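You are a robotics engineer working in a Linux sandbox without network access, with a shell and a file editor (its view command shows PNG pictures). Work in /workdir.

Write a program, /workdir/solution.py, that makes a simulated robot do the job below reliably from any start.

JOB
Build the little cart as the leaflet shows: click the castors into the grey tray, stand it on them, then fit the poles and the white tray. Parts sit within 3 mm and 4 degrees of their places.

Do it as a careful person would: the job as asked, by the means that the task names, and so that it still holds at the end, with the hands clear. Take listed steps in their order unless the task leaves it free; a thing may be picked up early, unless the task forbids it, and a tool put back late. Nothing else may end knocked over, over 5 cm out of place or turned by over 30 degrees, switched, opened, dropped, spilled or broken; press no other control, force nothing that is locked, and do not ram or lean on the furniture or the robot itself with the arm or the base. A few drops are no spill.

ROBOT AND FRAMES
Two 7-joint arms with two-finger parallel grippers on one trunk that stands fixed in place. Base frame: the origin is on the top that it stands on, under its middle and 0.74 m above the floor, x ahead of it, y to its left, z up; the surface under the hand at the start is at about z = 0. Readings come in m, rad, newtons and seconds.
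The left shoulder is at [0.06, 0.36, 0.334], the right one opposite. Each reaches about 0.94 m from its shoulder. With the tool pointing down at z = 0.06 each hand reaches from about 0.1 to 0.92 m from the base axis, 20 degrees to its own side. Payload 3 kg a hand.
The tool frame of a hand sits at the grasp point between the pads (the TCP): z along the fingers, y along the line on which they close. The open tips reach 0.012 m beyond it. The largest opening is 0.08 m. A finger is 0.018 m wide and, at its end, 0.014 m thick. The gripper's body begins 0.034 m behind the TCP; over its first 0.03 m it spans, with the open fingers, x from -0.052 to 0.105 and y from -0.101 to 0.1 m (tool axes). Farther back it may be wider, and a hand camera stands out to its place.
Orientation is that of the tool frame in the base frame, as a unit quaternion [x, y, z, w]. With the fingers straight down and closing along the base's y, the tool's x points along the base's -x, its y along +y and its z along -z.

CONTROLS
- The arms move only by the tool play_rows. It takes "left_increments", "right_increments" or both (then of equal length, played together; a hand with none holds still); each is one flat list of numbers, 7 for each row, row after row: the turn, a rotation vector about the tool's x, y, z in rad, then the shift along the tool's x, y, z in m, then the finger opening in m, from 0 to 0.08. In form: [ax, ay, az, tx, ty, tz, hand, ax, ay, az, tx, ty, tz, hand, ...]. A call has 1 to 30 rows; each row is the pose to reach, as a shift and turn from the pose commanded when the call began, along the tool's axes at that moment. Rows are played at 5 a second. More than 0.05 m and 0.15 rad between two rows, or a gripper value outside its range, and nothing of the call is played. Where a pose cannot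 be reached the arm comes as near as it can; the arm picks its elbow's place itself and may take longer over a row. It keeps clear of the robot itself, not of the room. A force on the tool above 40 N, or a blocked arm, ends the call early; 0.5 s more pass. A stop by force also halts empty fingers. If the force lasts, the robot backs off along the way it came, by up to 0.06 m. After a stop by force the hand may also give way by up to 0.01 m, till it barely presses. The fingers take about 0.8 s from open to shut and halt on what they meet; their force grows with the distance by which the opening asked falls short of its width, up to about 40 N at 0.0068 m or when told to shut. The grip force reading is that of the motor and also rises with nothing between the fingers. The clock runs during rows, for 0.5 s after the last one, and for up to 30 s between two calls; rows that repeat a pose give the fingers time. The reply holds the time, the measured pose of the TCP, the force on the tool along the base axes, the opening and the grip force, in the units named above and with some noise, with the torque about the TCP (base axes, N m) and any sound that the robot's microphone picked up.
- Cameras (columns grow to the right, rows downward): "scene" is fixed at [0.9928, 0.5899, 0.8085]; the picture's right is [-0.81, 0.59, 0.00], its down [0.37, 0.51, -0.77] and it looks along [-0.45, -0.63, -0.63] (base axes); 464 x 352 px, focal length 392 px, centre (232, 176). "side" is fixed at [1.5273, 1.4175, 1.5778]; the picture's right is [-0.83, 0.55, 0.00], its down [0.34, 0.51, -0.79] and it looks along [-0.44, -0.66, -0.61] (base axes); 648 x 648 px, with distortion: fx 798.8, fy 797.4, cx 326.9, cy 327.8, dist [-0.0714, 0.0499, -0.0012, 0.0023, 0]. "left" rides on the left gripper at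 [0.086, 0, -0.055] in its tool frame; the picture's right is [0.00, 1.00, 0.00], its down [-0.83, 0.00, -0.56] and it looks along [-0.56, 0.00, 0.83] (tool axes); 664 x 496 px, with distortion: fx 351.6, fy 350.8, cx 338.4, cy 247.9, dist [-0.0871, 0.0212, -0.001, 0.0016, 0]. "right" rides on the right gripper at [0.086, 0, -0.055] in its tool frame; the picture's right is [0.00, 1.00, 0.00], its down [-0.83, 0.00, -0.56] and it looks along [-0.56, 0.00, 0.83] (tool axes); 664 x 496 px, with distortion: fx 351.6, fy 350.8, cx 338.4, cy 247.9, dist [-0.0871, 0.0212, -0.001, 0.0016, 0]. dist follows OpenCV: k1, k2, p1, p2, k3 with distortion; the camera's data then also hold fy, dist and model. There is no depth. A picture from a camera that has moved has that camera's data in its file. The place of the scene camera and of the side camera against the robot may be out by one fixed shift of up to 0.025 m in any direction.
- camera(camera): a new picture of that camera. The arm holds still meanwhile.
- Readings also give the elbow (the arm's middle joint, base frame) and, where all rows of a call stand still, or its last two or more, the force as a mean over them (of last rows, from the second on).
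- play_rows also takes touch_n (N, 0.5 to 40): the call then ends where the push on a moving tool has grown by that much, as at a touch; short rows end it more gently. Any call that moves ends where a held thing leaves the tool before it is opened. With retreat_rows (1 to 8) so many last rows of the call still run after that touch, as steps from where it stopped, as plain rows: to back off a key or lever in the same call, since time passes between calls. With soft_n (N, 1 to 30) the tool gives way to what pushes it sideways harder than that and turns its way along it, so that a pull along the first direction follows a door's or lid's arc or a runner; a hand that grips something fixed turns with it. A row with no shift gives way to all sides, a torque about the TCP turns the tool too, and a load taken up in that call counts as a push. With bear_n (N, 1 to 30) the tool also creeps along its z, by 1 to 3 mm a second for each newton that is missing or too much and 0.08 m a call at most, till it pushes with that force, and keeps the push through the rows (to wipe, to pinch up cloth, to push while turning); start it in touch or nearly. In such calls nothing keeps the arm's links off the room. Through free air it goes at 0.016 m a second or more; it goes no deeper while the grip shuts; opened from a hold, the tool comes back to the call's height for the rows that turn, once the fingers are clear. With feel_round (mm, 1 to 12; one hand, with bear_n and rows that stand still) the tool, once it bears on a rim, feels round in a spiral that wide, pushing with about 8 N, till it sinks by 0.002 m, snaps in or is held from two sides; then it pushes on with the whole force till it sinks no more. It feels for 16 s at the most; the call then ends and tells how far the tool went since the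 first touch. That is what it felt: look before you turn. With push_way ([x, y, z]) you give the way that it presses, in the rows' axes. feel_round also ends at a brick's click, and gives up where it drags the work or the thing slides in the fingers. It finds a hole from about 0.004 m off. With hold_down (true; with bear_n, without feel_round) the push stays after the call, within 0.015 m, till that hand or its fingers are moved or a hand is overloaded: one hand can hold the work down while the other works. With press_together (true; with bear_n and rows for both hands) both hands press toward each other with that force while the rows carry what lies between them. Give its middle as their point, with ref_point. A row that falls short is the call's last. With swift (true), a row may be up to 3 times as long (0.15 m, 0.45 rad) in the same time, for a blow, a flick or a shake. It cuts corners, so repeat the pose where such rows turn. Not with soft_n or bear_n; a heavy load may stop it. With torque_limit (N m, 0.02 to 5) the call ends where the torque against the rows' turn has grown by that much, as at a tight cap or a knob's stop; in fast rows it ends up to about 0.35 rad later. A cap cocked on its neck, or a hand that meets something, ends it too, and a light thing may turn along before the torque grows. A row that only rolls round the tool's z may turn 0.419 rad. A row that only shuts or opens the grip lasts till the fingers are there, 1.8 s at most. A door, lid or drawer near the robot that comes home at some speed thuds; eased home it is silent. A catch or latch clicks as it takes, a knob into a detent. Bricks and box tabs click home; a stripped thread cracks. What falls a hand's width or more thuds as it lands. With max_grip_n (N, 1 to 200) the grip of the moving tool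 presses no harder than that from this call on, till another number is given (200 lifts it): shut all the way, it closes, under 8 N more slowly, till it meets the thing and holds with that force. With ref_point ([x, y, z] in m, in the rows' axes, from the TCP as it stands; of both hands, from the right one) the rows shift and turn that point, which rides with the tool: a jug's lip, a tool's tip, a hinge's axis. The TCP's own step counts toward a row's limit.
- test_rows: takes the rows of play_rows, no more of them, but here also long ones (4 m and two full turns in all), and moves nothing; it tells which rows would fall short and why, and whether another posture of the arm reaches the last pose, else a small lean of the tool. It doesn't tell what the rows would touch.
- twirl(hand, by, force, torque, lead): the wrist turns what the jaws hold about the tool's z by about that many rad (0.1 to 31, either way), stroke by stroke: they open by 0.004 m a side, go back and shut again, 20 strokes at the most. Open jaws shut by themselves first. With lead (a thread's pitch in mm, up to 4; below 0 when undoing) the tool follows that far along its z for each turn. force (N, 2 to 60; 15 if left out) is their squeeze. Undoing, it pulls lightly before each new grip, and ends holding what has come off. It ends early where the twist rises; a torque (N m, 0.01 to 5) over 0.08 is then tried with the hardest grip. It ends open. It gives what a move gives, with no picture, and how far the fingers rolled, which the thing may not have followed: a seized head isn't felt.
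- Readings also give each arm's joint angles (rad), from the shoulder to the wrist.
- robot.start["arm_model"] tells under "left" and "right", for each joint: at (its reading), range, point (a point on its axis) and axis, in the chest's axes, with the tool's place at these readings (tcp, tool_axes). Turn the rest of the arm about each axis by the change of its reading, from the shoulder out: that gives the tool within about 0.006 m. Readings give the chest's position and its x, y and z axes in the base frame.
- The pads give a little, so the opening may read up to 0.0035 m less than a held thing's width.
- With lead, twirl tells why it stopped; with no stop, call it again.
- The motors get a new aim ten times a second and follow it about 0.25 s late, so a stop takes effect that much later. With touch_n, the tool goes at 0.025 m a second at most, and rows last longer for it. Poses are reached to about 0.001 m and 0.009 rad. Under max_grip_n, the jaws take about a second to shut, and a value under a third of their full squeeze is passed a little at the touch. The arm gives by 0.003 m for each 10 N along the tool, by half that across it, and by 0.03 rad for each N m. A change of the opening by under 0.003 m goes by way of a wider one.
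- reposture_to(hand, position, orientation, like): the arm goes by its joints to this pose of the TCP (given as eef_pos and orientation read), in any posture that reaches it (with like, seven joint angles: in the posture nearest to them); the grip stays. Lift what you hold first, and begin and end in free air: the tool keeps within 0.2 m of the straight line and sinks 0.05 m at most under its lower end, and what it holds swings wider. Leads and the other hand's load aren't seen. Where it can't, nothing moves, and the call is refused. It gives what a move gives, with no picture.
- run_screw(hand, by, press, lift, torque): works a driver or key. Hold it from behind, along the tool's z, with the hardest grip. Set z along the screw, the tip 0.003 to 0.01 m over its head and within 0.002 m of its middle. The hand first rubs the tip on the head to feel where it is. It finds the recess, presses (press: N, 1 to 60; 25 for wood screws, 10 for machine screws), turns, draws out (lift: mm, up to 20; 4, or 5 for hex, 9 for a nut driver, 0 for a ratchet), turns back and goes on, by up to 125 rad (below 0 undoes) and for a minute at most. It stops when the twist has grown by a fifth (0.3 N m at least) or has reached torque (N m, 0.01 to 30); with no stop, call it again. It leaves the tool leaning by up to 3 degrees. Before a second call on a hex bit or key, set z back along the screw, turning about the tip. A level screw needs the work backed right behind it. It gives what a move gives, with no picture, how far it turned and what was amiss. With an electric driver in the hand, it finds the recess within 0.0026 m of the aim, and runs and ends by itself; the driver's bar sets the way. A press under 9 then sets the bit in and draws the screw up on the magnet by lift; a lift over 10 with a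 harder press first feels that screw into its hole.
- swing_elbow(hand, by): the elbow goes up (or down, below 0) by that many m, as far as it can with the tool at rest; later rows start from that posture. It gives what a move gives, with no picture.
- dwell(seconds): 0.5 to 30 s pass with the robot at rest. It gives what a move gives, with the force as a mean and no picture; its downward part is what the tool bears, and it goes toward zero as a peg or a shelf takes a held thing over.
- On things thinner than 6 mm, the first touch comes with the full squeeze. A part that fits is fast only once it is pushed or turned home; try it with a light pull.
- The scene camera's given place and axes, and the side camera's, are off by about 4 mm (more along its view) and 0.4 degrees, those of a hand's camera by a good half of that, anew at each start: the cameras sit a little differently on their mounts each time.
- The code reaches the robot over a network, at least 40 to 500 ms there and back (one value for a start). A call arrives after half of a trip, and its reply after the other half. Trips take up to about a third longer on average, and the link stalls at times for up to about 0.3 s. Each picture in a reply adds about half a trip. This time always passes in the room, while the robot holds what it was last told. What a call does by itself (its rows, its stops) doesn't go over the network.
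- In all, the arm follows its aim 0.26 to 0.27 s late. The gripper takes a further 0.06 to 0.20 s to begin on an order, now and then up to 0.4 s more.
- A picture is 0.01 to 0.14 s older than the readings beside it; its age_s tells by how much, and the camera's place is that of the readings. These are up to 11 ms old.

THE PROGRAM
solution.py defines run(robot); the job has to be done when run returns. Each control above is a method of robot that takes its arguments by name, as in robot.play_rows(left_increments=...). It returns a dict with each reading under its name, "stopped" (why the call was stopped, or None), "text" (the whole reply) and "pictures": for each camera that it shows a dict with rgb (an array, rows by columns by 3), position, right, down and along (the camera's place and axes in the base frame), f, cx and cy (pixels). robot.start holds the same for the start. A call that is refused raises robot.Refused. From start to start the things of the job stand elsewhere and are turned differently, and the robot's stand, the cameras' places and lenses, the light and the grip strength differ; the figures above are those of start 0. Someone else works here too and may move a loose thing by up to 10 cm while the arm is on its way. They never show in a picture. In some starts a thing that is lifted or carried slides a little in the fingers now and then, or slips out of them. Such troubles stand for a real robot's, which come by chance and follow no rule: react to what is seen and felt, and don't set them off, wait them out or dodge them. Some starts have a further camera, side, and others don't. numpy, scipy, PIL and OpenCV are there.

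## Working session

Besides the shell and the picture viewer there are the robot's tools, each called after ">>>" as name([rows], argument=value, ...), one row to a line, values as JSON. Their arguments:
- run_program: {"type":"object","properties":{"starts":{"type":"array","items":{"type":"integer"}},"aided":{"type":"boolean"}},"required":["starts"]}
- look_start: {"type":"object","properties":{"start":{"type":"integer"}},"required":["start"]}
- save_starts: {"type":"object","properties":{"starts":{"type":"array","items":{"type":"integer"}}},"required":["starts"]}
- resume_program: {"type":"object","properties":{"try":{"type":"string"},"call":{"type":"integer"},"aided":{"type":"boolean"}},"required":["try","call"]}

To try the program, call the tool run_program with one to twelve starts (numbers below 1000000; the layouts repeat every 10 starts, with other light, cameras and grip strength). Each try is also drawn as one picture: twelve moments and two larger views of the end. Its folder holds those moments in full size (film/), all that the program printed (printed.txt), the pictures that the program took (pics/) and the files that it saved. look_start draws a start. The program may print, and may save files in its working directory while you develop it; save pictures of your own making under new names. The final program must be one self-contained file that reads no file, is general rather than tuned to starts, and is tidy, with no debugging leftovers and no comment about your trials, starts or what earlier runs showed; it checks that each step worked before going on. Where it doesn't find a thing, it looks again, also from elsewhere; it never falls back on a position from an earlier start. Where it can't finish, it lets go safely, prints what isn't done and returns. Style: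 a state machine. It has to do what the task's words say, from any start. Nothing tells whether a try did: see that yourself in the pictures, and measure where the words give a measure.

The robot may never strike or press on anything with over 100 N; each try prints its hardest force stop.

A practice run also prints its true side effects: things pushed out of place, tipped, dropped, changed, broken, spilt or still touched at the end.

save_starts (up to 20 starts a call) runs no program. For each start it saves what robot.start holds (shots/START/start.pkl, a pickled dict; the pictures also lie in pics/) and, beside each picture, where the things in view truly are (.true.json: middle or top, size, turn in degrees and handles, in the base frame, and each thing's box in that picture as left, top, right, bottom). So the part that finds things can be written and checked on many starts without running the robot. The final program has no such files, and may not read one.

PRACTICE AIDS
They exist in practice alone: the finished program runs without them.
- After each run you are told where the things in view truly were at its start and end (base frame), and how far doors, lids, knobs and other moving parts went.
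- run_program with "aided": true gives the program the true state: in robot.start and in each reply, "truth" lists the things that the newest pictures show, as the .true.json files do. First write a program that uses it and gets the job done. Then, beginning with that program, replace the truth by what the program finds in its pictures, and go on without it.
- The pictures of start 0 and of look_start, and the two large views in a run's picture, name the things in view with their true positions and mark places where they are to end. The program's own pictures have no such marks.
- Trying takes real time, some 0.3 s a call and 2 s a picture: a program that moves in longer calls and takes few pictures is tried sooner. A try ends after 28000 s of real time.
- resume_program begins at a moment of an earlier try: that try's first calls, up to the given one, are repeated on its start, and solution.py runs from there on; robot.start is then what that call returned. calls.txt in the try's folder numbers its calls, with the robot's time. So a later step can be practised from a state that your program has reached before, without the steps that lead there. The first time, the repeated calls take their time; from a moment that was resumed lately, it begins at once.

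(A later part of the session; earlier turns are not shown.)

```bash
cd /workdir; cat src/h_job.py
```

```text
# --------------------------------------------------------------------------------- job

CASTOR_ON_TREAD = [pose(0.0225 * Z, turn(Y, angle)) for angle in (85, -135)]
CASTOR_ON_FACE = [pose(0.02 * Z, turn(X, angle)) for angle in (90, -90)]
POLE_AT_REST = pose(POLE_RADIUS * Z, turn(Y, -90))
EMPTY = 0.001
CART_PLACE = np.array([0.48, -0.07])
HANDOVER_PLACES = [(0.52, y, z) for y in (-0.04, 0.05, 0.22) for z in (0.14, 0.18, 0.24, 0.32)]
SURVEY_PLACES = [(0.52, 0.0, 0), (0.44, 0.08, 0), (0.60, -0.05, 0), (0.50, 0.05, 30)]


class Job:
    """The state machine.  Each state does one step and returns the next state."""

    MOST_STEPS = 400
    MOST_SETBACKS = 8

    def __init__(self, robot):
        self.rig, self.scene = Rig(robot), Scene()
        self.left, self.right = self.rig.left, self.rig.right
        self.calibrated = self.cart_placed = self.built = False
        self.overview = []
        self.part = self.grasp = self.seat = None
        self.failed_picks = []
        self.misses = self.snags = self.setbacks = self.parts_fitted = 0

    def run(self):
        state = self.survey
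        for _ in range(self.MOST_STEPS):
            try:
                state = state()
            except Trouble as trouble:
                self.setbacks += 1
                print(f"{state.__name__}: {trouble}")
                state = self.recover if self.setbacks <= self.MOST_SETBACKS else None
            if state is None:
                break
        self.finish()

    # ---- moving and looking

    def rest(self, arm):
        """Take an arm to its own side of the table; tells whether there was a way."""
        target = tool([0.45, 0.47 * arm.sign - 0.04, 0.38], -45 * arm.sign)
        return gap_between(arm.aim, target)[0] < 0.02 or arm.try_travel(target, self.scene.obstacles())

    def use(self, arm):
        """Get the other arm out of the way of this one."""
        if not (self.rest(arm.other) or self.rest(arm) and self.rest(arm.other)):
            raise Trouble(f"the {arm.other.side} arm has no clear way to its side")
        return arm

    def arms_for(self, point):
        """Both arms, the handier one first."""
        return (self.left, self.right) if point[1] > 0.1 else (self.right, self.left)

    def look_from(self, arm, position, yaw, pitch):
        """A picture from this place of the camera, in a list that is empty if there is no way there."""
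        there = arm.try_travel(camera_pose(position, yaw, pitch), self.scene.obstacles(), least_room=0.02)
        return [arm.look()] if there else []

    def look_toward(self, arm, point, screens, choices, earlier=()):
        """The same for the first choice of distance, yaw and pitch that gives a new and open view of a point."""
        probes = point + 0.02 * np.array([Z, Z + X, Z - X, Z + Y, Z - Y])
        for distance, yaw, pitch in choices:
            looks = tool((0, 0, 0), yaw, pitch)[:3, :3] @ turn(Y, 8) @ CAMERA_LOOKS
            eye = point - distance * looks
            if hidden(screens, eye, probes).any() or any(angle_between(looks, point - p.eye) < 20 for p in earlier):
                continue
            for picture in self.look_from(arm, eye, yaw, pitch):
                return [picture]
        return []

    def look_at(self, arm, point, distance, count=1):
        """Pictures of what is at a point, from different directions above it; fewer if there are no more open views."""
        screens, pictures = [solid for solid in self.scene.screens() if solid.distance(point) > 0.015], []
        for _ in range(count):
            choices = itertools.product(distance + np.array([0, 0.06, 0.13, 0.2]),
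                                        yaw_of(arm.aim) + np.array([0, 60, -60, 120, -120, 180]), (22, 0, 45))
            pictures += self.look_toward(arm, point, screens, choices, pictures)
        return pictures

    def look_round(self, arm, point, distance):
        """Pictures of a point from above and from four sides."""
        return [picture for yaw in (-60, 30, 120, 210) for picture in self.look_toward(
            arm, point, [], itertools.product((distance, distance + 0.07), (yaw, yaw - 25, yaw + 25), (0, 12)))]

    def side_views(self, arm, point):
        """Pictures of a point from the arm's own side of the table and past the other hand, from low down and higher up."""
        yaws, screens = -arm.sign * np.array([90, 65, 115, 40]), arm.other.placed(HAND_SOLIDS)
        return [picture for pitch in (-35, -10)
                for picture in self.look_toward(arm, point, screens, itertools.product((0.38, 0.31, 0.46), yaws, [pitch]))]

    # ---- taking stock

    def survey(self):
        """Look at the whole table; after each further setback from other places.  A hand with a part keeps still."""
        x, aside, yaw = SURVEY_PLACES[max(self.setbacks - 1, 0) % len(SURVEY_PLACES)]
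        busy = self.part.holder if self.part else None
        pictures = []
        for arm, places in ((self.left, (0.05, 0.32)), (self.right, (-0.53, -0.25))):
            if arm is busy:
                continue
            if not busy and (arm is self.right or self.scene.things):
                self.use(arm)
            own = [picture for y in places for picture in self.look_from(arm, (x, y + aside, 0.48), yaw, 32)]
            if arm.lens.table is None and own:
                arm.lens.learn_colours(own)
            pictures += own
        if busy:
            pictures += self.side_views(busy.other, self.scene.grey.centre * (1, 1, 0))
        if not pictures:
            raise Trouble("neither camera gets over the table")
        self.overview = pictures
        self.scene.update(pictures)
        return self.decide if self.calibrated else self.calibrate_cameras

    def calibrate_cameras(self):
        grey = self.scene.grey
        for arm in (self.right, self.left):
            self.use(arm)
            pictures = []
            for offset, yaw, pitch in (((0, 0, 0.34), 0, 25), ((-0.11, 0, 0.28), 0, 0), ((0, 0.07, 0.35), 90, 15),
                                       ((0.1, 0, 0.28), 160, 0), ((0, 0, 0.34), 160, 25)):
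                position = grey.centre + np.array(offset) * (1, arm.sign, 1)
                pictures += self.look_from(arm, position, -arm.sign * yaw, pitch)
            if len(pictures) < 3:
                raise Trouble(f"the {arm.side} camera gets too few views of the grey tray")
            before = arm.lens.correction
            frame, share = calibrate(arm.lens, pictures, grey.model, grey.frame)
            print("calibrated", share)  # dev
            if share < 0.75:
                arm.lens.correction = before
                raise Trouble("the views of the grey tray disagree")
            grey.put(frame, None)
        self.calibrated = True
        self.scene.update(self.overview)
        return self.decide

    def decide(self):
        """Go on with the part in hand, or with the first step of the leaflet that is not done."""
        scene, grey = self.scene, self.scene.grey
        if len(scene.on(grey)) > self.parts_fitted:
            self.parts_fitted, self.setbacks = len(scene.on(grey)), 0
        if self.part:
            return self.hand_over if self.part in scene.trays and self.grasp.rough else self.place
        if len(scene.on(grey, "castor")) < 4:
            return self.fetch_castor
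        self.cart_placed |= scene.cart_stands and np.linalg.norm(grey.centre[:2] - CART_PLACE) < 0.08
        if not (scene.cart_stands and self.cart_placed):
            return self.fetch_grey_tray
        if not scene.poles_fitted:
            return self.fetch_pole if scene.count("pole") >= 4 else self.seek_pole
        return self.inspect if scene.white.carrier is grey else self.fetch_white_tray

    # ---- where a part may go

    def planner(self, arm, part):
        """A planner with the part's seats in the cart, and with those from which it can be taken anew."""
        scene, grey, board = self.scene, self.scene.grey, self.scene.board
        if part.kind == "castor":
            rests = CASTOR_ON_FACE if abs(part.frame[2, 1]) > 0.7 else CASTOR_ON_TREAD
            tiers = [[Seat(grey, frame, 0.012, 10.0, 4 * (grey.frame @ frame)[:2, 3].sum())
                      for frame in scene.free_seats(grey, CART_CASTOR_SEATS)],
                     [Seat(board, frame @ pose(SHOULDER, turn(Z, yaw)) @ pose(-SHOULDER), 0.011, 5.0)
                      for frame in scene.free_seats(board, BOARD_CASTOR_SEATS) for yaw in range(0, 360, 30)],
                     self.table_seats(part, [frame for rest in rests for frame in spun(rest, 45)], part.centre)]
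        elif part.kind == "pole":
            tiers = [self.pole_seats(grey, CART_POLE_SEATS, SOCKET_DEPTH), self.pole_seats(board, BOARD_POLE_SEATS, 0.03),
                     self.table_seats(part, spun(POLE_AT_REST, 45), part.centre)]
        elif part is grey:
            tiers = [self.table_seats(part, spun(pose(CART_HEIGHT * Z, turn(Z, 90)), 180), CART_PLACE), self.air_seats(arm)]
        else:
            tiers = [[Seat(grey, frame, WHITE_SOCKET_DEPTH, 5.0) for frame in spun(pose(TOP_ABOVE_CART * Z), 180)],
                     self.air_seats(arm)]
        return Planner(scene, arm, part, tiers, self.failed_picks)

    def pole_seats(self, carrier, frames, depth):
        return [Seat(carrier, turned @ pose(rotation=turn(X, end)), depth, 6.0, 2 * (carrier.frame @ frame)[0, 3])
                for frame in self.scene.free_seats(carrier, frames) for turned in spun(frame, 30) for end in (0, 180)]

    def table_seats(self, part, stances, near):
        step, depth = (5, 0.02) if part in self.scene.trays else (15, 0.0)
        return [Seat(None, frame, depth, cost=cost) for frame, cost in self.scene.table_seats(part, stances, near, step)]

    @staticmethod
    def air_seats(giver):
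        """Where a hand may hold a tray with its open side toward the other hand: low, and best on its long side."""
        return [Seat(None, pose(place, turn(X, 90 * giver.sign) @ turn(Z, roll)), cost=25 * place[2] + 8 * place[1] + roll % 180 / 90)
                for place in HANDOVER_PLACES for roll in range(0, 360, 90)]

    # ---- fetching

    def fetch_castor(self):
        """Those on the board go first, which makes room for the loose ones."""
        scene = self.scene
        for stray in sorted(scene.on(None, "stray"), key=lambda thing: -thing.centre[0]):
            if scene.count("castor") < 4 and not scene.on(scene.board, "castor"):
                self.identify(stray)
        return self.fetch(scene.on(scene.board, "castor") + scene.on(None, "castor"), "castor")

    def identify(self, stray):
        arm = self.use(self.arms_for(stray.centre)[0])
        pictures = self.look_at(arm, stray.centre, 0.22, 2)
        frame, share = locate_castor(stray.centre, pictures, self.scene.screens(stray)) if pictures else (stray.frame, 0)
        print("stray", stray.centre, frame[:3, 3], frame[:3, 2], share)  # dev
        if share > SURE:
            stray.kind, stray.model = "castor", CASTOR
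            stray.put(frame, None)
        else:
            stray.kind = "unknown"

    def fetch_grey_tray(self):
        return self.fetch([self.scene.grey], "grey tray")

    def seek_pole(self):
        """Look for a lost pole round whatever is not explained, then in the grey tray, then at the board."""
        scene = self.scene
        places = [thing.centre for thing in scene.things if thing.kind in ("stray", "unknown")]
        scene.unknown = [anything_below(0.25)]
        for place in places[:2] + [scene.grey.centre, scene.board.centre, scene.white.centre]:
            arm = self.use(self.arms_for(place)[0])
            pictures = self.look_round(arm, place * (1, 1, 0) + 0.06 * Z, 0.42)
            guess = scene.guess_pole(pictures)
            if guess is not None and scene.enter_pole(guess, pictures + self.look_at(arm, guess[:3, 3], 0.28, 2)):
                scene.unknown = []
                return self.decide
        raise Trouble("a pole is not found")

    def fetch_pole(self):
        return self.fetch(self.scene.on(None, "pole") + self.scene.on(self.scene.board, "pole"), "pole")

    def fetch_white_tray(self):
        return self.fetch([self.scene.white], "white tray")

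    def fetch(self, parts, name):
        """Take and lift the first of the parts for which there is a plan."""
        if not parts:
            raise Trouble(f"no further {name} is found")
        for rank, part in itertools.product((0, 1), parts):
            belly_up = part in self.scene.trays and part.frame[2, 2] < 0
            arm = self.use(((self.left, self.right) if belly_up else self.arms_for(part.centre))[rank])
            plan = self.planner(arm, part).choose(part.frame)
            if plan:
                print("plan", arm.side, part.kind, part.centre, "tilts", round(tilt(part.frame @ plan.grasp.frame)), round(tilt(seat_frame(plan.seat) @ plan.grasp.frame)), plan.grasp.cost, seat_frame(plan.seat)[:3, 3])  # dev
                self.seat, self.misses, self.snags = plan.seat, 0, 0
                self.failed_picks.append(part.frame @ plan.grasp.frame)
                if self.take(arm, part, plan.grasp):
                    self.failed_picks = []
                    arm.shift(LIFT * Z, 0.008)
                    self.check_grip()
                elif len(self.failed_picks) % 3 == 0:
                    raise Trouble(f"the way to the {name} is not clear")
                return self.decide
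        self.failed_picks = []
        raise Trouble(f"there is no way to take a {name}")

    def take(self, arm, part, grasp):
        """Come up to a part, making sure on the way that it is still there, and close on it.

        Tells whether the way to it was still clear after these closer looks.
        """
        scene, pictures = self.scene, []
        arm.opening = grasp.opening
        for distance in (0.14, LIFT):
            target = part.frame @ grasp.frame
            if arm.try_travel(withdrawn(target, distance), scene.obstacles(), [target] * (distance == LIFT), 0.1 * distance):
                pictures.append(arm.look())
                self.check_place(part, pictures)
        target = part.frame @ grasp.frame
        if not arm.try_travel(withdrawn(target, LIFT), scene.obstacles(), [target]):
            return False
        blocked = arm.feel(target, 4) and gap_between(arm.tool, target)[0] > 0.004
        frame = part.frame
        if blocked or not max(0.7 * grasp.width - 0.002, EMPTY) < arm.grip(0.0) < grasp.width + 0.005:
            arm.grip(grasp.opening)
            arm.move(withdrawn(arm.aim, LIFT), 0.01)
            raise Trouble(f"the fingers did not {'get round' if blocked else 'close on'} the {part.kind}")
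        part.put(frame, arm)
        part.local[1, 3] = inverse(grasp.frame)[1, 3]
        self.part, self.grasp = part, grasp._replace(width=arm.width)
        self.note_hold()
        return True

    def check_place(self, part, pictures):
        """See that a part is where it is thought to be: on the table, or in the other hand with its shaded side showing."""
        if part.holder:
            self.check_hold(pictures, 0.35)
        elif pictures[-1].inside(pictures[-1].project(part.centre), 30):
            sigmas = FLAT if part in self.scene.trays else NEAR
            if not self.scene.confirm(part, pictures[-1:], sigmas):
                raise Trouble(f"the {part.kind} is not where it was")
            self.scene.confirm(part, pictures, sigmas)

    def note_hold(self):
        arm = self.part.holder
        arm.load = [solid.moved(inverse(arm.tool)) for solid in self.scene.whole(self.part)]
        self.grasp = self.grasp._replace(frame=inverse(self.part.local))

    def holds(self):
        return self.part.holder.width > max(0.6 * self.grasp.width, EMPTY)

    def check_grip(self):
        if not self.holds():
            raise Trouble(f"the {self.part.kind} has slipped out of the fingers")

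    def check_hold(self, pictures, least_share=0.58):
        """See how the part lies in the fingers now: it may have slid out a little, or else sideways, or turned."""
        self.check_grip()
        part, hand = self.part, self.part.holder.tool
        pictures, screens = [picture.of_the_load() for picture in pictures], self.scene.screens() + self.scene.riding(part)
        outward = [pose(z * Z) for z in (0, 0.007, 0.014, 0.021)]
        otherwise = [slide @ change for slide in outward for change in
                     [pose(x * X) for x in (-0.016, -0.008, 0.008, 0.016)]
                     + [pose(rotation=turn(axis, angle)) for axis in (Y, Z) for angle in (-18, 18)]]
        fits = []
        for changes, enough in ((outward[:1], 0.8), (outward[1:], 0.74), (otherwise, least_share)):
            fits += [fit(part.model, hand @ change @ part.local, pictures, IN_HAND, 0.004, screens, hand) for change in changes]
            best = max(fits, key=lambda found: found[1] - np.dot(gap_between(found[0], part.frame), (1.5, 1 / 300)))[0]
            frame, share = fit(part.model, best, pictures, IN_HAND, 0.002, screens, hand)
            print("    hold", len(fits), round(share, 2), np.round((inverse(hand) @ frame - part.local)[:3, 3] * 1000, 1), round(gap_between(frame, part.frame)[1], 1))  # dev
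            if share > enough:
                part.put(frame, part.holder)
                self.note_hold()
                return
        raise Trouble(f"it does not show how the {part.kind} lies in the fingers")

    # ---- placing

    def choose_seat(self):
        """The seat that was planned for the part in hand, or another if that one no longer does."""
        arm, planner = self.part.holder, self.planner(self.part.holder, self.part)
        if not (np.isfinite(planner.strain(self.grasp, seat_frame(self.seat)))
                and planner.carry(arm.aim, arm.joints, self.grasp, self.seat)):
            plan = planner.choose(held=self.grasp)
            if plan is None:
                raise Trouble(f"there is no way to put the {self.part.kind} anywhere")
            self.seat = plan.seat
            print("new seat", seat_frame(self.seat)[:3, 3])  # dev
        return self.seat

    def hand_over(self):
        """Turn a tray on edge by its rib, and take it from its open side with the other hand."""
        tray, giver = self.part, self.use(self.part.holder)
        giver.travel(hover(self.choose_seat(), self.grasp), self.scene.obstacles())
        self.check_grip()
        plan = self.planner(giver, tray).successor().choose(tray.frame, tiers=1)
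        if not (plan and self.take(giver.other, tray, plan.grasp)):
            raise Trouble(f"the {giver.other.side} hand has no way to the {tray.kind}")
        self.seat, giver.load = plan.seat, []
        giver.grip(0.04)
        giver.move(giver.aim @ pose(-0.08 * Z), 0.02)
        return self.decide

    def place(self):
        """Bring the part in hand over its seat, look, and lower it until it is home.

        The other hand's camera is called in for a tray, for a hand that leans far, and after a miss.
        """
        scene, part, arm = self.scene, self.part, self.use(self.part.holder)
        self.check_grip()
        seat = self.choose_seat()
        goal = seat_frame(seat) @ self.grasp.frame
        arm.travel(hover(seat, self.grasp), scene.obstacles(), [goal])
        self.check_grip()
        if seat.carrier is None:
            self.cart_placed |= part is scene.grey
            return self.lay_down
        pictures = [] if part is scene.white else [arm.look()]
        if part is scene.white or self.misses or tilt(arm.aim) > 40:
            pictures += self.side_views(arm.other, seat_frame(seat)[:3, 3] - 0.04 * Z)
        self.misses += 1
        self.check_hold(pictures)
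        if not scene.confirm(seat.carrier, pictures):
            raise Trouble(f"the {seat.carrier.kind} is not where it was")
        distance, angle = gap_between(goal, seat_frame(seat) @ self.grasp.frame)
        if distance < 0.012 and angle < 8 and self.insert(seat):
            return self.decide
        if self.misses % 3 == 0:
            self.snags += 1
            raise Trouble(f"the {part.kind} does not go home")
        return self.place

    def insert(self, seat):
        """Lower the part into its seat, feeling round if it lands on a rim.  Lets go and tells so if it is home."""
        part, arm = self.part, self.part.holder
        goal = seat_frame(seat) @ self.grasp.frame
        arm.move(hover(seat, self.grasp), 0.01)
        arm.feel(shifted(goal, (seat.depth + 0.005) * Z), 3)
        print("  miss", np.round((arm.tool - goal)[:3, 3] * 1000, 1))  # dev
        arm.heard_click = False
        arm.feel(shifted(goal, -0.003 * Z), seat.force, 0.002)
        print("  high", round((arm.tool - goal)[2, 3] * 1000, 1), arm.heard_click, arm.read("wrist_force"))  # dev
        if part is not self.scene.white and not arm.heard_click and 0.004 < (arm.tool - goal)[2, 3] < seat.depth + 0.004:
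            arm.feel_round(seat.force)
            print("  felt", np.round((arm.tool - goal)[:3, 3] * 1000, 1), arm.heard_click, self.rig.reading["text"][:300])  # dev
        self.check_grip()
        must_click = part.kind == "castor" and seat.carrier is self.scene.grey
        home = arm.heard_click if must_click else (arm.tool - goal)[2, 3] < 0.004
        if home:
            self.let_go(seat_frame(seat), seat.carrier)
        else:
            arm.move(hover(seat, self.grasp), 0.008)
        return home

    def lay_down(self):
        """Lower the part in hand until something bears it, let go, and look how it lies."""
        part, arm = self.part, self.part.holder
        height = min(solid.bounds[0, 2] for solid in self.scene.whole(part))
        arm.feel(shifted(arm.aim, -(height + 0.012) * Z), 6 if part in self.scene.trays else 3, 0.003)
        print("  laid", part.centre, part.frame[:3, 2])  # dev
        on_seat = gap_between(part.frame, seat_frame(self.seat))[0] < 0.03
        self.let_go(seat_frame(self.seat) if on_seat else part.frame, None)
        return self.survey

    def let_go(self, frame, carrier):
        """Open the hand that has the part, which is then at this pose, and draw it back."""
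        arm = self.part.holder
        self.part.put(frame, carrier)
        self.part, arm.load = None, []
        arm.grip(self.grasp.opening)
        arm.move(withdrawn(arm.aim, LIFT), 0.02)

    # ---- ending

    def inspect(self):
        """See that the white tray is down on all four poles."""
        scene, white = self.scene, self.scene.white
        pictures = self.side_views(self.use(self.arms_for(white.centre)[0]), white.centre - 0.04 * Z)
        if not (scene.confirm(scene.grey, pictures) and scene.confirm(white, pictures, TILTED)):
            raise Trouble("the cart is not where it was")
        print("  gaps", self.gaps() * 1000, white.local[:3, 3])  # dev
        self.built = self.gaps().max() < 0.0025
        return None if self.built else self.press_white_tray

    def gaps(self):
        """How far the white tray stands above its place at each corner."""
        return apply(self.scene.white.local, POSTS)[:, 2] - TOP_ABOVE_CART

    def press_white_tray(self):
        """Press on the corner that stands highest.  If that has not helped, the tray is fitted anew."""
        scene, white = self.scene, self.scene.white
        self.misses += 1
        if self.misses % 4 == 0:
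            white.put(white.frame, None)
            return self.decide
        corner = apply(white.frame, POSTS)[self.gaps().argmax()]
        arm = self.use(self.arms_for(corner)[0])
        arm.grip(0.0)
        arm.travel(tool(corner + 0.03 * Z, yaw_of(arm.aim)), scene.obstacles())
        arm.feel(shifted(arm.aim, -0.045 * Z), 15)
        arm.shift(0.04 * Z)
        return self.inspect

    def recover(self):
        """Give up a part that is no longer in the fingers, put down one that keeps giving trouble, and take stock anew."""
        scene, part = self.scene, self.part
        if part and part.holder.width < EMPTY:
            part.holder.load, part.holder.opening, self.part = [], self.grasp.opening, None
            part.put(part.frame, None)
            scene.things.remove(part)
        only_castors_loose = scene.count("pole") == 4 and all(tray in scene.things for tray in scene.trays)
        scene.unknown = [] if self.part else [anything_below(0.09 if only_castors_loose else 0.25)]
        scene.disturbed = self.calibrated
        self.snags += 1
        return self.set_down if self.part and (self.snags > 1 or not self.holds()) else self.survey

    def set_down(self):
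        """Put the part in hand where it can be taken anew: a pole in the board, or else in a clear place on the table."""
        scene, part, arm = self.scene, self.part, self.part.holder
        self.rest(arm.other)
        stances = [frame @ part.local for frame in spun(tool((0, 0, 0), yaw_of(arm.aim)), 45)]
        skin = apply(inverse(part.frame), skin_of(scene.whole(part), 0.01))
        seats = self.table_seats(part, [pose(-(skin @ s[2, :3]).min() * Z, s[:3, :3]) for s in stances], part.centre)
        if part.kind == "pole":
            seats = self.pole_seats(scene.board, BOARD_POLE_SEATS, 0.03) + seats
        planner, tried = self.planner(arm, part), []
        for seat in seats:
            place = seat_frame(seat)
            if tuple(place[:3, 3].round(2)) in tried or np.isinf(planner.strain(self.grasp, place)):
                continue
            if arm.try_travel(hover(seat, self.grasp), scene.obstacles(), [place @ self.grasp.frame]):
                self.seat = seat
                if seat.carrier is None:
                    break
                if self.insert(seat):
                    return self.survey
                tried.append(tuple(place[:3, 3].round(2)))
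        return self.lay_down

    def finish(self):
        """Leave the hands empty and clear of the work, and tell how far the job has got."""
        scene = self.scene
        scene.unknown = []
        for step in (self.set_down, self.lay_down, lambda: self.let_go(self.part.frame, None)):
            if self.part:
                self.attempt(step)
        self.attempt(lambda: self.rest(self.use(self.right)))
        undone = [(len(scene.on(scene.grey, "castor")) < 4, "clicking in the castors"),
                  (not scene.cart_stands, "standing the grey tray on its castors"),
                  (not scene.poles_fitted, "fitting the poles"),
                  (True, "fitting the white tray")]
        print("The cart is built." if self.built else "Not done: " + ", ".join(step for open_, step in undone if open_) + ".")

    @staticmethod
    def attempt(step):
        try:
            step()
        except Trouble as trouble:
            print(f"finish: {trouble}")


def run(robot):
    Job(robot).run()
```

```bash
cd /workdir; cat src/f_scene.py; cat src/b_models.py
```

```text
# ------------------------------------------------------------------------------- scene

SURE = 0.5
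HALF_TURN = pose(rotation=turn(Z, 180))
BELLY_UP = pose(rotation=turn(X, 180))
CART_HEIGHT = 0.089
TOP_ABOVE_CART = POLE_LENGTH - SOCKET_DEPTH - WHITE_SOCKET_DEPTH + WHITE_TRAY.height
TRAY_HALF = (0.140, 0.095)
TABLE = box((-1000, 2000), (-2000, 2000), (-1000, 0))
PEDESTALS = [rod((50, y, 0), (50, y, 200), 105) for y in (-360, 360)]
STRAY = Model([rod((0, 0, -21), (0, 0, 32), 36)], [ring((0, 0, 0), Z, 20)])
ANY_POLE = Model([rod((0, 0, -90), (0, 0, 90), 24)], [ring((0, 0, 0), Z, 8)])


class Thing:
    """A thing of the job.  It may ride on a carrier: another thing, or an arm."""

    def __init__(self, kind, model, frame=np.eye(4), carrier=None):
        self.kind, self.model = kind, model
        self.put(frame, carrier)

    def put(self, frame, carrier):
        self.carrier = carrier
        self.local = inverse(self.base) @ frame

    @property
    def base(self):
        if self.carrier is None:
            return np.eye(4)
        return self.carrier.tool if isinstance(self.carrier, Arm) else self.carrier.frame

    @property
    def frame(self):
        return self.base @ self.local

    @property
    def centre(self):
        return self.frame[:3, 3]

    @property
    def solids(self):
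        return self.model.at(self.frame)

    @property
    def holder(self):
        """The arm that bears it, or None."""
        return self.carrier.holder if isinstance(self.carrier, Thing) else self.carrier


def anything_below(height):
    return box((0, 800), (-800, 600), (-1000, height / MM))


def wall_at(y):
    return box((-1000, 2000), (-2000, y / MM - 5), (0, 2000))


def leaflet_wedge(foot, width):
    """The leaflet as a slab that leans back from the middle of its front edge."""
    return Solid(foot @ pose(rotation=turn(Y, -24)) @ pose([-0.1, 0, 0.15]), [0.1, width / 2 + 0.01, 0.15])


def leaflet_from(patch):
    """The leaflet's wedge from the longest straight stretch in the front of its patch."""
    front = np.array([(patch[patch[:, 1] == y, 0].max(), y, 0) for y in np.unique(patch[:, 1])])
    stretches = [(yaw, local[np.abs(local[:, 0] - x) < 0.003]) for yaw in range(-30, 31)
                 for local in [front @ turn(Z, yaw)] for x in local[::3, 0]]
    yaw, edge = max(stretches, key=lambda stretch: len(stretch[1]))
    sideways = (patch @ turn(Z, yaw))[:, 1]
    middle = [edge[:, 0].mean() + 0.004, (sideways.min() + sideways.max()) / 2, 0]
    return leaflet_wedge(pose(rotation=turn(Z, yaw)) @ pose(middle), max(np.ptp(sideways), 0.42))


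class Scene:
    """What is known of the table and of the things on it."""

    def __init__(self):
        self.grey = Thing("grey tray", GREY_TRAY, pose(rotation=turn(Z, 90)) @ BELLY_UP)
        self.white = Thing("white tray", WHITE_TRAY)
        self.board = Thing("board", BOARD)
        self.things, self.unknown = [], [anything_below(0.2)]
        self.table = np.zeros(CELLS.shape[:2], np.uint8)
        self.wall = wall_at(-0.68)
        self.leaflet = leaflet_wedge(pose([0.33, -0.03, 0]), 0.6)
        self.leaflet_seen = self.disturbed = False

    def on(self, carrier, kind=None):
        return [thing for thing in self.things if thing.carrier is carrier and kind in (None, thing.kind)]

    def count(self, kind):
        return sum(thing.kind == kind for thing in self.things)

    def whole(self, thing):
        """The solids of a thing and of all that rides on it."""
        return thing.solids + [solid for rider in self.on(thing) for solid in self.whole(rider)]

    def riding(self, thing):
        """The solids that are carried along with a thing in a hand."""
        return [solid for rider in self.on(thing) if rider.holder for solid in rider.solids]

    def screens(self, *left_out):
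        return [solid for thing in self.things if not thing.holder and thing not in left_out for solid in thing.solids]

    def obstacles(self, *left_out):
        return [TABLE, self.wall, self.leaflet] + PEDESTALS + self.unknown + self.screens(*left_out)

    @property
    def trays(self):
        return self.grey, self.white

    @property
    def cart_stands(self):
        """Whether the grey tray stands level on its castors."""
        grey = self.grey
        return not grey.holder and angle_between(grey.frame[:3, 2], Z) < 2 and abs(grey.centre[2] - CART_HEIGHT) < 0.005

    @property
    def poles_fitted(self):
        return len(self.on(self.grey, "pole")) == 4

    def confirm(self, thing, pictures, sigmas=FLAT, spreads=(0.004, 0.012), pivot=None):
        """Fit a thing near its known pose and keep the result, if the pictures bear it out."""
        screens = self.screens(thing) + self.riding(thing)
        best, share = thing.frame, 0.0
        for spread in spreads:
            frame, share_now = fit(thing.model, thing.frame, pictures, sigmas, spread, screens, pivot)
            if share_now > share:
                best, share = frame, share_now
            if share > 0.7:
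                break
        if share > SURE:
            thing.put(best, thing.carrier)
        return share > SURE

    def confirm_standing(self, part, pictures):
        """The same for a part that stands in a hole, where it may lean.  One good picture will do."""
        foot = part.frame @ pose(-0.075 * (part.kind == "pole") * np.sign(part.frame[2, 2]) * Z)
        choices = [pictures] + [[picture] for picture in pictures] * (len(pictures) > 1)
        return any(self.confirm(part, chosen, IN_A_HOLE, (0.003, 0.008), foot) for chosen in choices)

    def in_view(self, thing, pictures):
        points = apply(thing.frame, thing.model.edges[:, :3])
        return np.mean(np.any([picture.shows(points) for picture in pictures], axis=0)) > 0.6

    def stays(self, thing, pictures):
        """Whether nothing speaks against a tray or the board being where it was."""
        return thing in self.things and bool(
            thing.holder or not self.in_view(thing, pictures) or self.confirm(thing, pictures))

    def update(self, pictures):
        """Take stock from pictures of the table.  What is in a hand, in the cart or out of view is kept."""
        self.things = [thing for thing in self.things if thing in (self.board, self.grey, self.white)
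                       or thing.holder or thing.carrier is self.grey or not self.in_view(thing, pictures)]
        self.table |= table_top(pictures)
        self.wall = wall_at(CELLS[self.table > 0][:, 1].min())
        self.find_board(pictures)
        self.find_trays(pictures)
        if not any(tray.holder for tray in self.trays):
            self.find_the_rest(pictures)
        self.unknown = []

    def enter(self, thing, frame, share, pictures):
        """Enter a tray or the board that a search has found, if the pictures bear it out."""
        if thing is not self.board and frame[:3, 0] @ thing.frame[:3, 0] < 0:
            frame = frame @ HALF_TURN
        self.things = [other for other in self.things if other is not thing]
        thing.put(frame, None)
        if not self.confirm(thing, pictures) and share < 0.62:
            raise Trouble(f"the {thing.kind} is not found")
        self.things.append(thing)

    def find_board(self, pictures):
        """Find the board, and the parts that stand in its holes."""
        board = self.board
        if not self.stays(board, pictures):
            self.enter(board, *search(BOARD, pictures, woodlike, 0.009, (0.155, 0.095), (pose(), HALF_TURN)), pictures)
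        parts = [Thing("pole", POLE, board.frame @ seat, board) for seat in self.free_seats(board, BOARD_POLE_SEATS)]
        parts += [Thing("castor", CASTOR, board.frame @ seat, board) for seat in self.free_seats(board, BOARD_CASTOR_SEATS)]
        parts = [part for part in parts if self.in_view(part, pictures)
                 and covered(pictures, np.array([[*part.centre[:2], z] for z in np.linspace(0.048, 0.064, 5)]))]
        self.things += parts
        for part in parts:
            if not self.confirm_standing(part, pictures):
                self.things.remove(part)
                if part.kind == "pole":
                    self.things.append(Thing("unknown", ANY_POLE, part.frame, board))

    def find_trays(self, pictures):
        """Find the trays that have moved, a lost one first.  Once the poles are in, the white one may be on them."""
        grey, white = self.trays
        if white.carrier is grey:
            white.put(white.frame, None)
        for tray in sorted((white, grey) if self.poles_fitted else (grey, white), key=lambda tray: tray in self.things):
            if self.stays(tray, pictures):
                continue
            if tray is grey and not white.holder and white.centre[2] > TOP_ABOVE_CART and self.poles_fitted:
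                grey.put(pose([*white.centre[:2], CART_HEIGHT], turn(Z, heading(grey.frame[:3, 0]) + wrapped(
                    heading(white.frame[:3, 0]) - heading(grey.frame[:3, 0]), 180))), None)
            else:
                self.enter(tray, *self.search_tray(tray, pictures), pictures)
        above = apply(inverse(grey.frame) @ white.frame, POSTS) - TOP_ABOVE_CART * Z
        if not white.holder and np.abs(np.abs(above) - np.abs(POSTS)).max() < 0.012:
            white.put(white.frame, grey)

    def search_tray(self, tray, pictures):
        """The pose of a tray and its support: level on the table or the poles, or after a mishap anyhow."""
        if tray is self.grey:
            stances = [BELLY_UP] + [pose(CART_HEIGHT * Z)] * (len(self.on(tray, "castor")) == 4)
        else:
            stances = [pose(WHITE_TRAY.height * Z)] + [pose((CART_HEIGHT + TOP_ABOVE_CART) * Z)] * self.poles_fitted
        others = [other for other in self.trays if other is not tray and other in self.things and not other.holder]
        frame, share = best_of(search(tray.model, pictures, plasticlike, tray.model.hull.moved(stance).bounds[1, 2],
                                      TRAY_HALF, [stance], [other.centre for other in others]) for stance in stances)
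        if not self.disturbed:
            return frame, share
        wheels = [HOOD.moved(castor.local) for castor in self.on(tray, "castor")]
        screens = self.screens(self.board, tray, *self.on(tray)) + [self.leaflet] + PEDESTALS
        level = fit(tray.model, frame, pictures, FLAT, 0.004, screens + [wheel.moved(frame) for wheel in wheels])
        print("level", level[0][:3, 3], level[0][:3, 2], level[1])  # dev
        if level[1] > 0.78:
            return level
        floors = self.board.solids + [other.model.hull.moved(other.frame) for other in others]
        leaning = locate_tray(tray.model, wheels, pictures, self.table, screens, floors)
        print("leaning", leaning[0][:3, 3], leaning[0][:3, 2], leaning[1])  # dev
        return leaning if leaning[1] > level[1] + 0.05 else level

    def find_the_rest(self, pictures):
        """Enter the leaflet, and whatever lies loose on the table, the board or a tray."""
        def loose(*more_screens):
            return unexplained(pictures, self.table, heights(self.board.solids),
                               self.screens(self.board) + holes + PEDESTALS + list(more_screens))

        def is_leaflet(patch):
            return len(patch) * CELL ** 2 > 0.006 and patch[:, 0].mean() < 0.4

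        holes = [solid.moved(self.board.frame) for solid in BOARD_HOLE_MOUTHS]
        if not self.leaflet_seen or any(map(is_leaflet, loose(self.leaflet))):
            for patch in filter(is_leaflet, loose()):
                self.leaflet, self.leaflet_seen = leaflet_from(patch), True
        found = loose(self.leaflet)
        for tray in self.trays if self.count("castor") < 4 else ():
            found += dark_patches(pictures, tray.solids[0], self.screens(*self.trays, self.board))
        for patch in sorted(found, key=len, reverse=True):
            if all(np.linalg.norm(patch.mean(0) - other.centre) > 0.04 for other in self.on(None, "stray")):
                self.things.append(Thing("stray", STRAY, pose(patch.mean(0))))

    def guess_pole(self, pictures):
        """The likeliest pose of a loose pole, or None if nothing in the pictures looks like one."""
        trays, poles = self.trays, [thing for thing in self.things if thing.kind == "pole"]
        rims = [solid for tray in trays for solid in tray.solids if solid.bounds[1, 2] > tray.solids[0].bounds[1, 2]]
        screens = rims + [pole.solids[0] for pole in poles] + [self.leaflet] + PEDESTALS
        solids = [solid for thing in (*trays, *poles, self.board) for solid in thing.solids] + [TABLE]
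        frame, likeness = locate_pole(pictures, self.table, screens, [tray.solids[0] for tray in trays], solids)
        print("pole guess", frame[:3, 3], frame[:3, 2], likeness)  # dev
        return frame if likeness > 0.15 * len(pictures) else None

    def enter_pole(self, guess, pictures):
        """Enter a loose pole, if the pictures show one about there.  It takes the place of what was not known."""
        vague = [thing for thing in self.things if thing.kind in ("stray", "unknown")]
        frame, share = best_of(fit(POLE, guess @ pose(slide * Z), pictures, FREE, 0.004, self.screens(*vague))
                               for slide in np.arange(-0.03, 0.031, 0.01))
        print("pole fit", frame[:3, 3], frame[:3, 2], share)  # dev
        if share > SURE:
            pole = Thing("pole", POLE, pose(frame[:3, 3], axes(frame[:3, 2], Z + 0.01 * X)))
            skin = skin_of(pole.solids, 0.01)
            self.things = [pole] + [t for t in self.things if t not in vague or clearance(t.solids, skin) > 0.01]
        return share > SURE

    def free_seats(self, carrier, frames):
        taken = [thing.local[:3, 3] for thing in self.on(carrier)]
        return [frame for frame in frames if all(np.linalg.norm(frame[:3, 3] - other) > 0.03 for other in taken)]

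    def table_seats(self, part, stances, near, step):
        """Poses in which a part has room all round on the table, with their costs: near a point and away from the edge."""
        inland = cv2.distanceTransform(np.pad(self.table, 1), cv2.DIST_L2, 3)[1:-1, 1:-1] * CELL
        costs = (5 * np.linalg.norm(CELLS - near[:2], axis=-1) + 15 * (0.15 - inland).clip(0))[::step, ::step].ravel()
        spots = np.insert(CELLS[::step, ::step].reshape(-1, 2), 2, 0.0, 1)
        around = [solid for solid in self.obstacles(part, *self.on(part)) if solid is not TABLE]
        skin = apply(inverse(part.frame), skin_of(self.whole(part), 0.014))
        radius = max(np.sort(np.ptp(skin, axis=0))[1] / 2, 0.05)
        room = np.min([solid.distance(spots + 0.005 * Z) for solid in around] + [under(spots, inland) - 0.01], axis=0)
        found = []
        for k in np.flatnonzero(room > radius)[np.argsort(costs[room > radius])]:
            for frame in (shifted(stance, spots[k]) for stance in stances):
                points = apply(frame, skin)
                margin = min(clearance(around, points, 0.04), under(points, inland).min())
                found += [(frame, costs[k] + 30 * (0.04 - margin))] * bool(margin > 0.012)
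            if len(found) >= 12 * len(stances):
                break
        return sorted(found, key=lambda seat: seat[1])


# ------------------------------------------------------------------------------ models
# An edge is a set of rows: point, tangent, outward direction, and whether the outward side
# is the brighter (1), the darker (-1) or either (0).  Shapes are written in mm.

def ring(centre, axis, radius, shade=0, arc=(0, 360), spacing=2.0, x_hint=None):
    count = max(3, int(np.radians(arc[1] - arc[0]) * radius / spacing))
    a = np.radians(arc[0] + (np.arange(count) + 0.5) / count * (arc[1] - arc[0]))
    frame = axes(axis, x_hint)
    outward = np.column_stack([np.cos(a), np.sin(a), 0 * a]) @ frame.T
    points = (np.array(centre) + radius * outward) * MM
    return np.column_stack([points, np.cross(frame[:, 2], outward), outward, np.full(count, shade)])


def line(a, b, outward, shade=0, spacing=6.0):
    a, b = np.array(a, float), np.array(b, float)
    count = max(2, int(np.linalg.norm(b - a) / spacing))
    points = (a + ((np.arange(count) + 0.5) / count)[:, None] * (b - a)) * MM
    return np.column_stack([points, np.tile(np.r_[unit(b - a), unit(outward), shade], (count, 1))])


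def outline(xs, ys, z, corner=0.0, shade=0, spacing=6.0):
    """A level rectangle with rounded corners."""
    edges = []
    for x, side in zip(xs, (-X, X)):
        edges.append(line((x, ys[0] + corner, z), (x, ys[1] - corner, z), side, shade, spacing))
    for y, side in zip(ys, (-Y, Y)):
        edges.append(line((xs[0] + corner, y, z), (xs[1] - corner, y, z), side, shade, spacing))
    if corner:
        for (i, j), start in zip(((1, 1), (0, 1), (0, 0), (1, 0)), range(0, 360, 90)):
            centre = (xs[i] + corner * (1 - 2 * i), ys[j] + corner * (1 - 2 * j), z)
            edges.append(ring(centre, Z, corner, shade, (start, start + 90), spacing / 2))
    return np.vstack(edges)


class Model:
    """The solids of a thing, its fixed edges, and the rods whose flanks show as edges.

    A flank is (rod, shade, lowest z, highest z).  The screens are what hides an edge.
    """

    def __init__(self, solids, edges, flanks=(), spacing=2.0, screens=None):
        self.solids, self.edges, self.flanks, self.spacing = solids, np.vstack(edges), flanks, spacing
        self.screens = solids if screens is None else screens

    def at(self, frame):
        return [solid.moved(frame) for solid in self.solids]

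    def edges_toward(self, eye):
        return self.edges

    def seen_from(self, eye):
        """The edges that show from a point given in the model's own frame."""
        edges = [self.edges_toward(eye)]
        for solid, shade, lowest, highest in self.flanks:
            centre, axis, (radius, half) = solid.frame[:3, 3], solid.frame[:3, 2], solid.half[1:]
            toward = (eye - centre) - ((eye - centre) @ axis) * axis
            cosine = radius / (np.linalg.norm(toward) + 1e-9)
            for side in (-1, 1) if cosine < 0.9 else ():
                outward = cosine * unit(toward) + side * np.sqrt(1 - cosine ** 2) * np.cross(axis, unit(toward))
                ends = [(centre + radius * outward + end * half * axis) / MM for end in (-1, 1)]
                flank = line(*ends, outward, shade, self.spacing)
                edges.append(flank[(flank[:, 2] > lowest * MM) & (flank[:, 2] < highest * MM)])
        edges = np.vstack(edges)
        return edges[~hidden(self.screens, eye, edges[:, :3], -0.3 * MM)]


# A tray: origin between the tops of its corner posts, z out of the open side, x along it.
CORNERS = [(-123, -78), (123, -78), (123, 78), (-123, 78)]
POSTS = np.array([(x, y, 0) for x, y in CORNERS]) * MM
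RIB_Y = 0.040
WALL_Y = 0.093
SOCKET_DEPTH = 0.024
WHITE_SOCKET_DEPTH = 0.020


class Tray(Model):
    """A tray, which shows other edges on its open side than on its belly."""

    def __init__(self, height, rim, belly, inside, holes):
        shell = [box((-134, 134), (-89, 89), (belly, belly + 3))]
        for side in (-1, 1):
            shell += [box((-125, 125), (91.5 * side, 94.5 * side), (belly, rim)),
                      box((136.5 * side, 139.5 * side), (-80, 80), (belly, rim)),
                      box((-100, 100), (38 * side, 42 * side), (1.2 - height, belly))]
        posts = [rod((x, y, -height), (x, y, 0), 12) for x, y in CORNERS]
        cores = [rod((x, y, 2.5 - height), (x, y, -2.5), 12) for x, y in CORNERS]
        walls = [outline((-139.5, 139.5), (-94.5, 94.5), z, 15.7) for z in (rim, belly)]
        super().__init__(shell + posts, inside + walls, [(post, 0, -height, belly - 1) for post in posts], 2.5, shell + cores)
        ribs = [outline((-99.6, 99.6), (y - 1.9, y + 1.9), 1.2 - height, 0, -1) for y in (-40, 40)]
        self.underside = np.vstack([ring((x, y, -height), Z, 12, -1) for x, y in CORNERS] + holes + ribs + walls)
        self.hull = box((-139.5, 139.5), (-94.5, 94.5), (belly, rim))
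        self.height, self.rim = height * MM, rim * MM

    def edges_toward(self, eye):
        return self.edges if eye[2] > self.hull.frame[2, 3] else self.underside


GREY_TRAY = Tray(42, -6.1, -28,
                 [ring((x, y, 0), Z, radius, shade) for x, y in CORNERS for radius, shade in ((12, -1), (8.65, 1))]
                 + [outline((-136.7, 136.7), (-91.7, 91.7), -6, 13, 1)],
                 [ring((x, y, -40.6), Z, 4.2, 1, spacing=1.0) for x, y in CORNERS])
WHITE_TRAY = Tray(41, -0.5, -21.5,
                  [ring((x, y, 0), Z, 11.8, -1) for x, y in CORNERS]
                  + [outline((-136.4, 136.4), (-91.4, 91.4), -0.5, 13, 1)],
                  [ring((x, y, -41), Z, 8.65, 1) for x, y in CORNERS])

# The parts board: origin under its middle, x from the poles' block to the castors' block.
BOARD_BLOCKS = [((-155, 155), (-95, 95), 8.4), ((15, 135), (-70, 70), 24.8), ((-140, -20), (-70, 70), 39)]
BOARD_HOLES = [(x, y) for x in (115, 35) for y in (40, -40)]
BOARD = Model([box(xs, ys, (0, z)) for xs, ys, z in BOARD_BLOCKS],
              [outline(xs, ys, z) for xs, ys, z in BOARD_BLOCKS]
              + [ring((x, y, 24.8), Z, 4.65, 1, spacing=1.5) for x, y in BOARD_HOLES])
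BOARD_POLE_HOLES = [(x, y) for x in (-45, -115) for y in (40, -40)]
BOARD_HOLE_MOUTHS = [rod((x, y, 38), (x, y, 40), 9) for x, y in BOARD_POLE_HOLES]

# A castor: origin in the middle of the axle, z along the stem, x toward the stem's side.
WHEEL_RADIUS = 0.0205
WHEEL_WIDTH = 0.036
SHOULDER = np.array([0.010, 0.0, 0.0265])
STEM_TIP = np.array([0.010, 0.0, 0.0385])
WHEEL = rod((0, -18, 0), (0, 18, 0), 20.5)
HOOD = rod((0, -16.9, 0), (0, 16.9, 0), 22.4)
HOOD_LIP = -5.0
NECK = rod((10, 0, 10), (10, 0, 26.5), 10.3)
STEM = rod((10, 0, 26.5), (10, 0, 38.5), 3.9)
TAB = box((-29.2, -16), (-3.5, 3.5), (12, 15.8))


def castor():
    edges = [ring((10, 0, 26.4), Z, 9.8, spacing=1.5), ring((10, 0, 38.2), Z, 3.5, spacing=0.7)]
    edges += [line((-29.2, -3.5, z), (-29.2, 3.5, z), -X, 0, 1.5) for z in (12, 15.8)]
    flanks = [(rod((0, -4.1, 0), (0, 4.1, 0), 19.8), 0, -30, HOOD_LIP), (HOOD, 0, HOOD_LIP, 30),
              (NECK, 0, 17, 25.5), (STEM, 0, 26.5, 37.5)]
    for side in (-1, 1):
        hub = ring((0, 4.1 * side, 0), Y, 19.8, -1, (16, 164), 1.5, X)
        hub[:, 6:9] = side * Y
        edges += [hub, ring((0, 17.55 * side, 0), Y, 20.05, 1, (16, 164), 1.5, X),
                  ring((0, 17.7 * side, 0), Y, 20, 1, (167, 373), 2, X),
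                  ring((0, 16.9 * side, 0), Y, 22.4, 0, (167, 373), 2, X)]
        edges += [line((x * side, -16.9, z), (x * side, 16.9, z), -Z, 0, 2) for x, z in ((21.83, -5.04), (20.36, -4.7))]
        edges += [line((-29.2, 3.5 * side, z), (-19, 3.5 * side, z), side * Y, 0, 1.5) for z in (12, 15.8)]
        flanks.append((rod((0, 4.1 * side, 0), (0, 16.5 * side, 0), 20.5), 1, -30, HOOD_LIP))
    screens = [rod((0, -17.5, 0), (0, 17.5, 0), 19.6), rod((10, 0, 10), (10, 0, 26), 9.7),
               rod((10, 0, 26), (10, 0, 38), 3.6), TAB]
    screens += [rod((x, -16.8, z), (x, 16.8, z), 17.5) for x, z in ((-3.7, 2.8), (0, 4.6), (3.7, 2.8))]
    return Model([rod((0, -18, 1), (0, 18, 1), 21.5), NECK, STEM], edges, flanks, 1.5, screens)


def castor_paint():
    """Rows of point, normal and paint on a castor: 0 is dark, 1 light, 2 either of them, 3 red."""
    def painted(solid, paint, spacing, keep):
        points, normals = solid.skin(spacing * MM)
        return np.column_stack([points, normals, np.full(len(points), paint)])[keep(points, np.abs(normals[:, 1]) > 0.9)]

    def tread(points, on_end):
        return ~on_end & (points[:, 2] < (HOOD_LIP - 1) * MM)

    def outside(points, _):
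        return HOOD.distance(points) > 0

    return np.vstack([
        painted(rod((0, -15.6, 0), (0, -6.8, 0), 20), 0, 4.5, tread),
        painted(rod((0, 6.8, 0), (0, 15.6, 0), 20), 0, 4.5, tread),
        painted(rod((0, -2, 0), (0, 2, 0), 19.5), 1, 4.5, tread),
        painted(rod((0, -17.5, 0), (0, 17.5, 0), 19.5), 0, 4.5, lambda _, on_end: on_end),
        painted(rod((0, -15, 0), (0, 15, 0), 22), 1, 4.5, lambda p, on_end: ~on_end & (p[:, 2] > (HOOD_LIP + 1) * MM)),
        painted(rod((10, 0, 10), (10, 0, 25.5), 9), 2, 4.5, outside),
        painted(rod((10, 0, 28), (10, 0, 37), 3), 2, 3.0, outside),
        painted(box((-28.5, -20), (-2.4, 2.4), (13, 15)), 3, 2.5, outside)])


CASTOR = castor()
CASTOR_PAINT = castor_paint()

# A pole: origin in its middle, z along it.
POLE_LENGTH = 0.180
POLE_RADIUS = 0.008
POLE = Model([rod((0, 0, -90), (0, 0, 90), 8)],
             [ring((0, 0, z * end), Z, radius, spacing=1.0) for z, radius in ((87.5, 8), (90, 6.3)) for end in (-1, 1)],
             [(rod((0, 0, -87), (0, 0, 87), 8), 0, -90, 90)], 4.0,
             [rod((0, 0, -87.5), (0, 0, 87.5), 8), rod((0, 0, -90), (0, 0, 90), 6.3)])

# Where the parts sit on the board and in the grey tray, in the frames of these.
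BOARD_CASTOR_SEATS = [pose(np.array([x, y, 25]) * MM, turn(X, 180)) @ pose(-SHOULDER) for x, y in BOARD_HOLES]
BOARD_POLE_SEATS = [pose(np.array([x, y, 99]) * MM) for x, y in BOARD_POLE_HOLES]
CART_CASTOR_SEATS = [pose([x * MM, y * MM, -GREY_TRAY.height], turn(Z, 90)) @ pose(-SHOULDER) for x, y in CORNERS]
CART_POLE_SEATS = [pose([x * MM, y * MM, POLE_LENGTH / 2 - SOCKET_DEPTH]) for x, y in CORNERS]


def finger_solids(opening):
    """The two fingers in the tool's frame."""
    inner = opening / 2 / MM
    solids = []
    for side in (-1, 1):
        solids.append(box((-9, 9), (side * inner, side * (inner + 14)), (-8, 12)))
        shank = pose(np.array([0, side * (inner + 16), -19]) * MM, turn(X, 26 * side))
        solids.append(Solid(shank, np.array([10.5, 4.5, 15]) * MM))
        solids.append(box((-11, 11), (side * (inner + 11), side * (inner + 27)), (-36, -24)))
    return solids


CAMERA_AT = np.array([0.086, 0.0, -0.055])
CAMERA_LOOKS = unit([-0.56, 0.0, 0.83])
HAND_SOLIDS = [box((-21, 21), (-101, 101), (-70, -34)), box((-29, 29), (-101, 101), (-108, -70)),
               box((-53, -21), (-19, 19), (-79, -41)), rod((25, 0, -95), (88, 0, -70), 6),
               Solid(pose(np.array([93, 0, -65]) * MM, turn(Y, -34)), np.array([13, 17, 13]) * MM),
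               box((-38, 38), (-94, 0), (-150, -110)), box((-6, 6), (0, 104), (-130, -108)),
               rod((0, 0, -108), (0, 0, -295), 47)]
```

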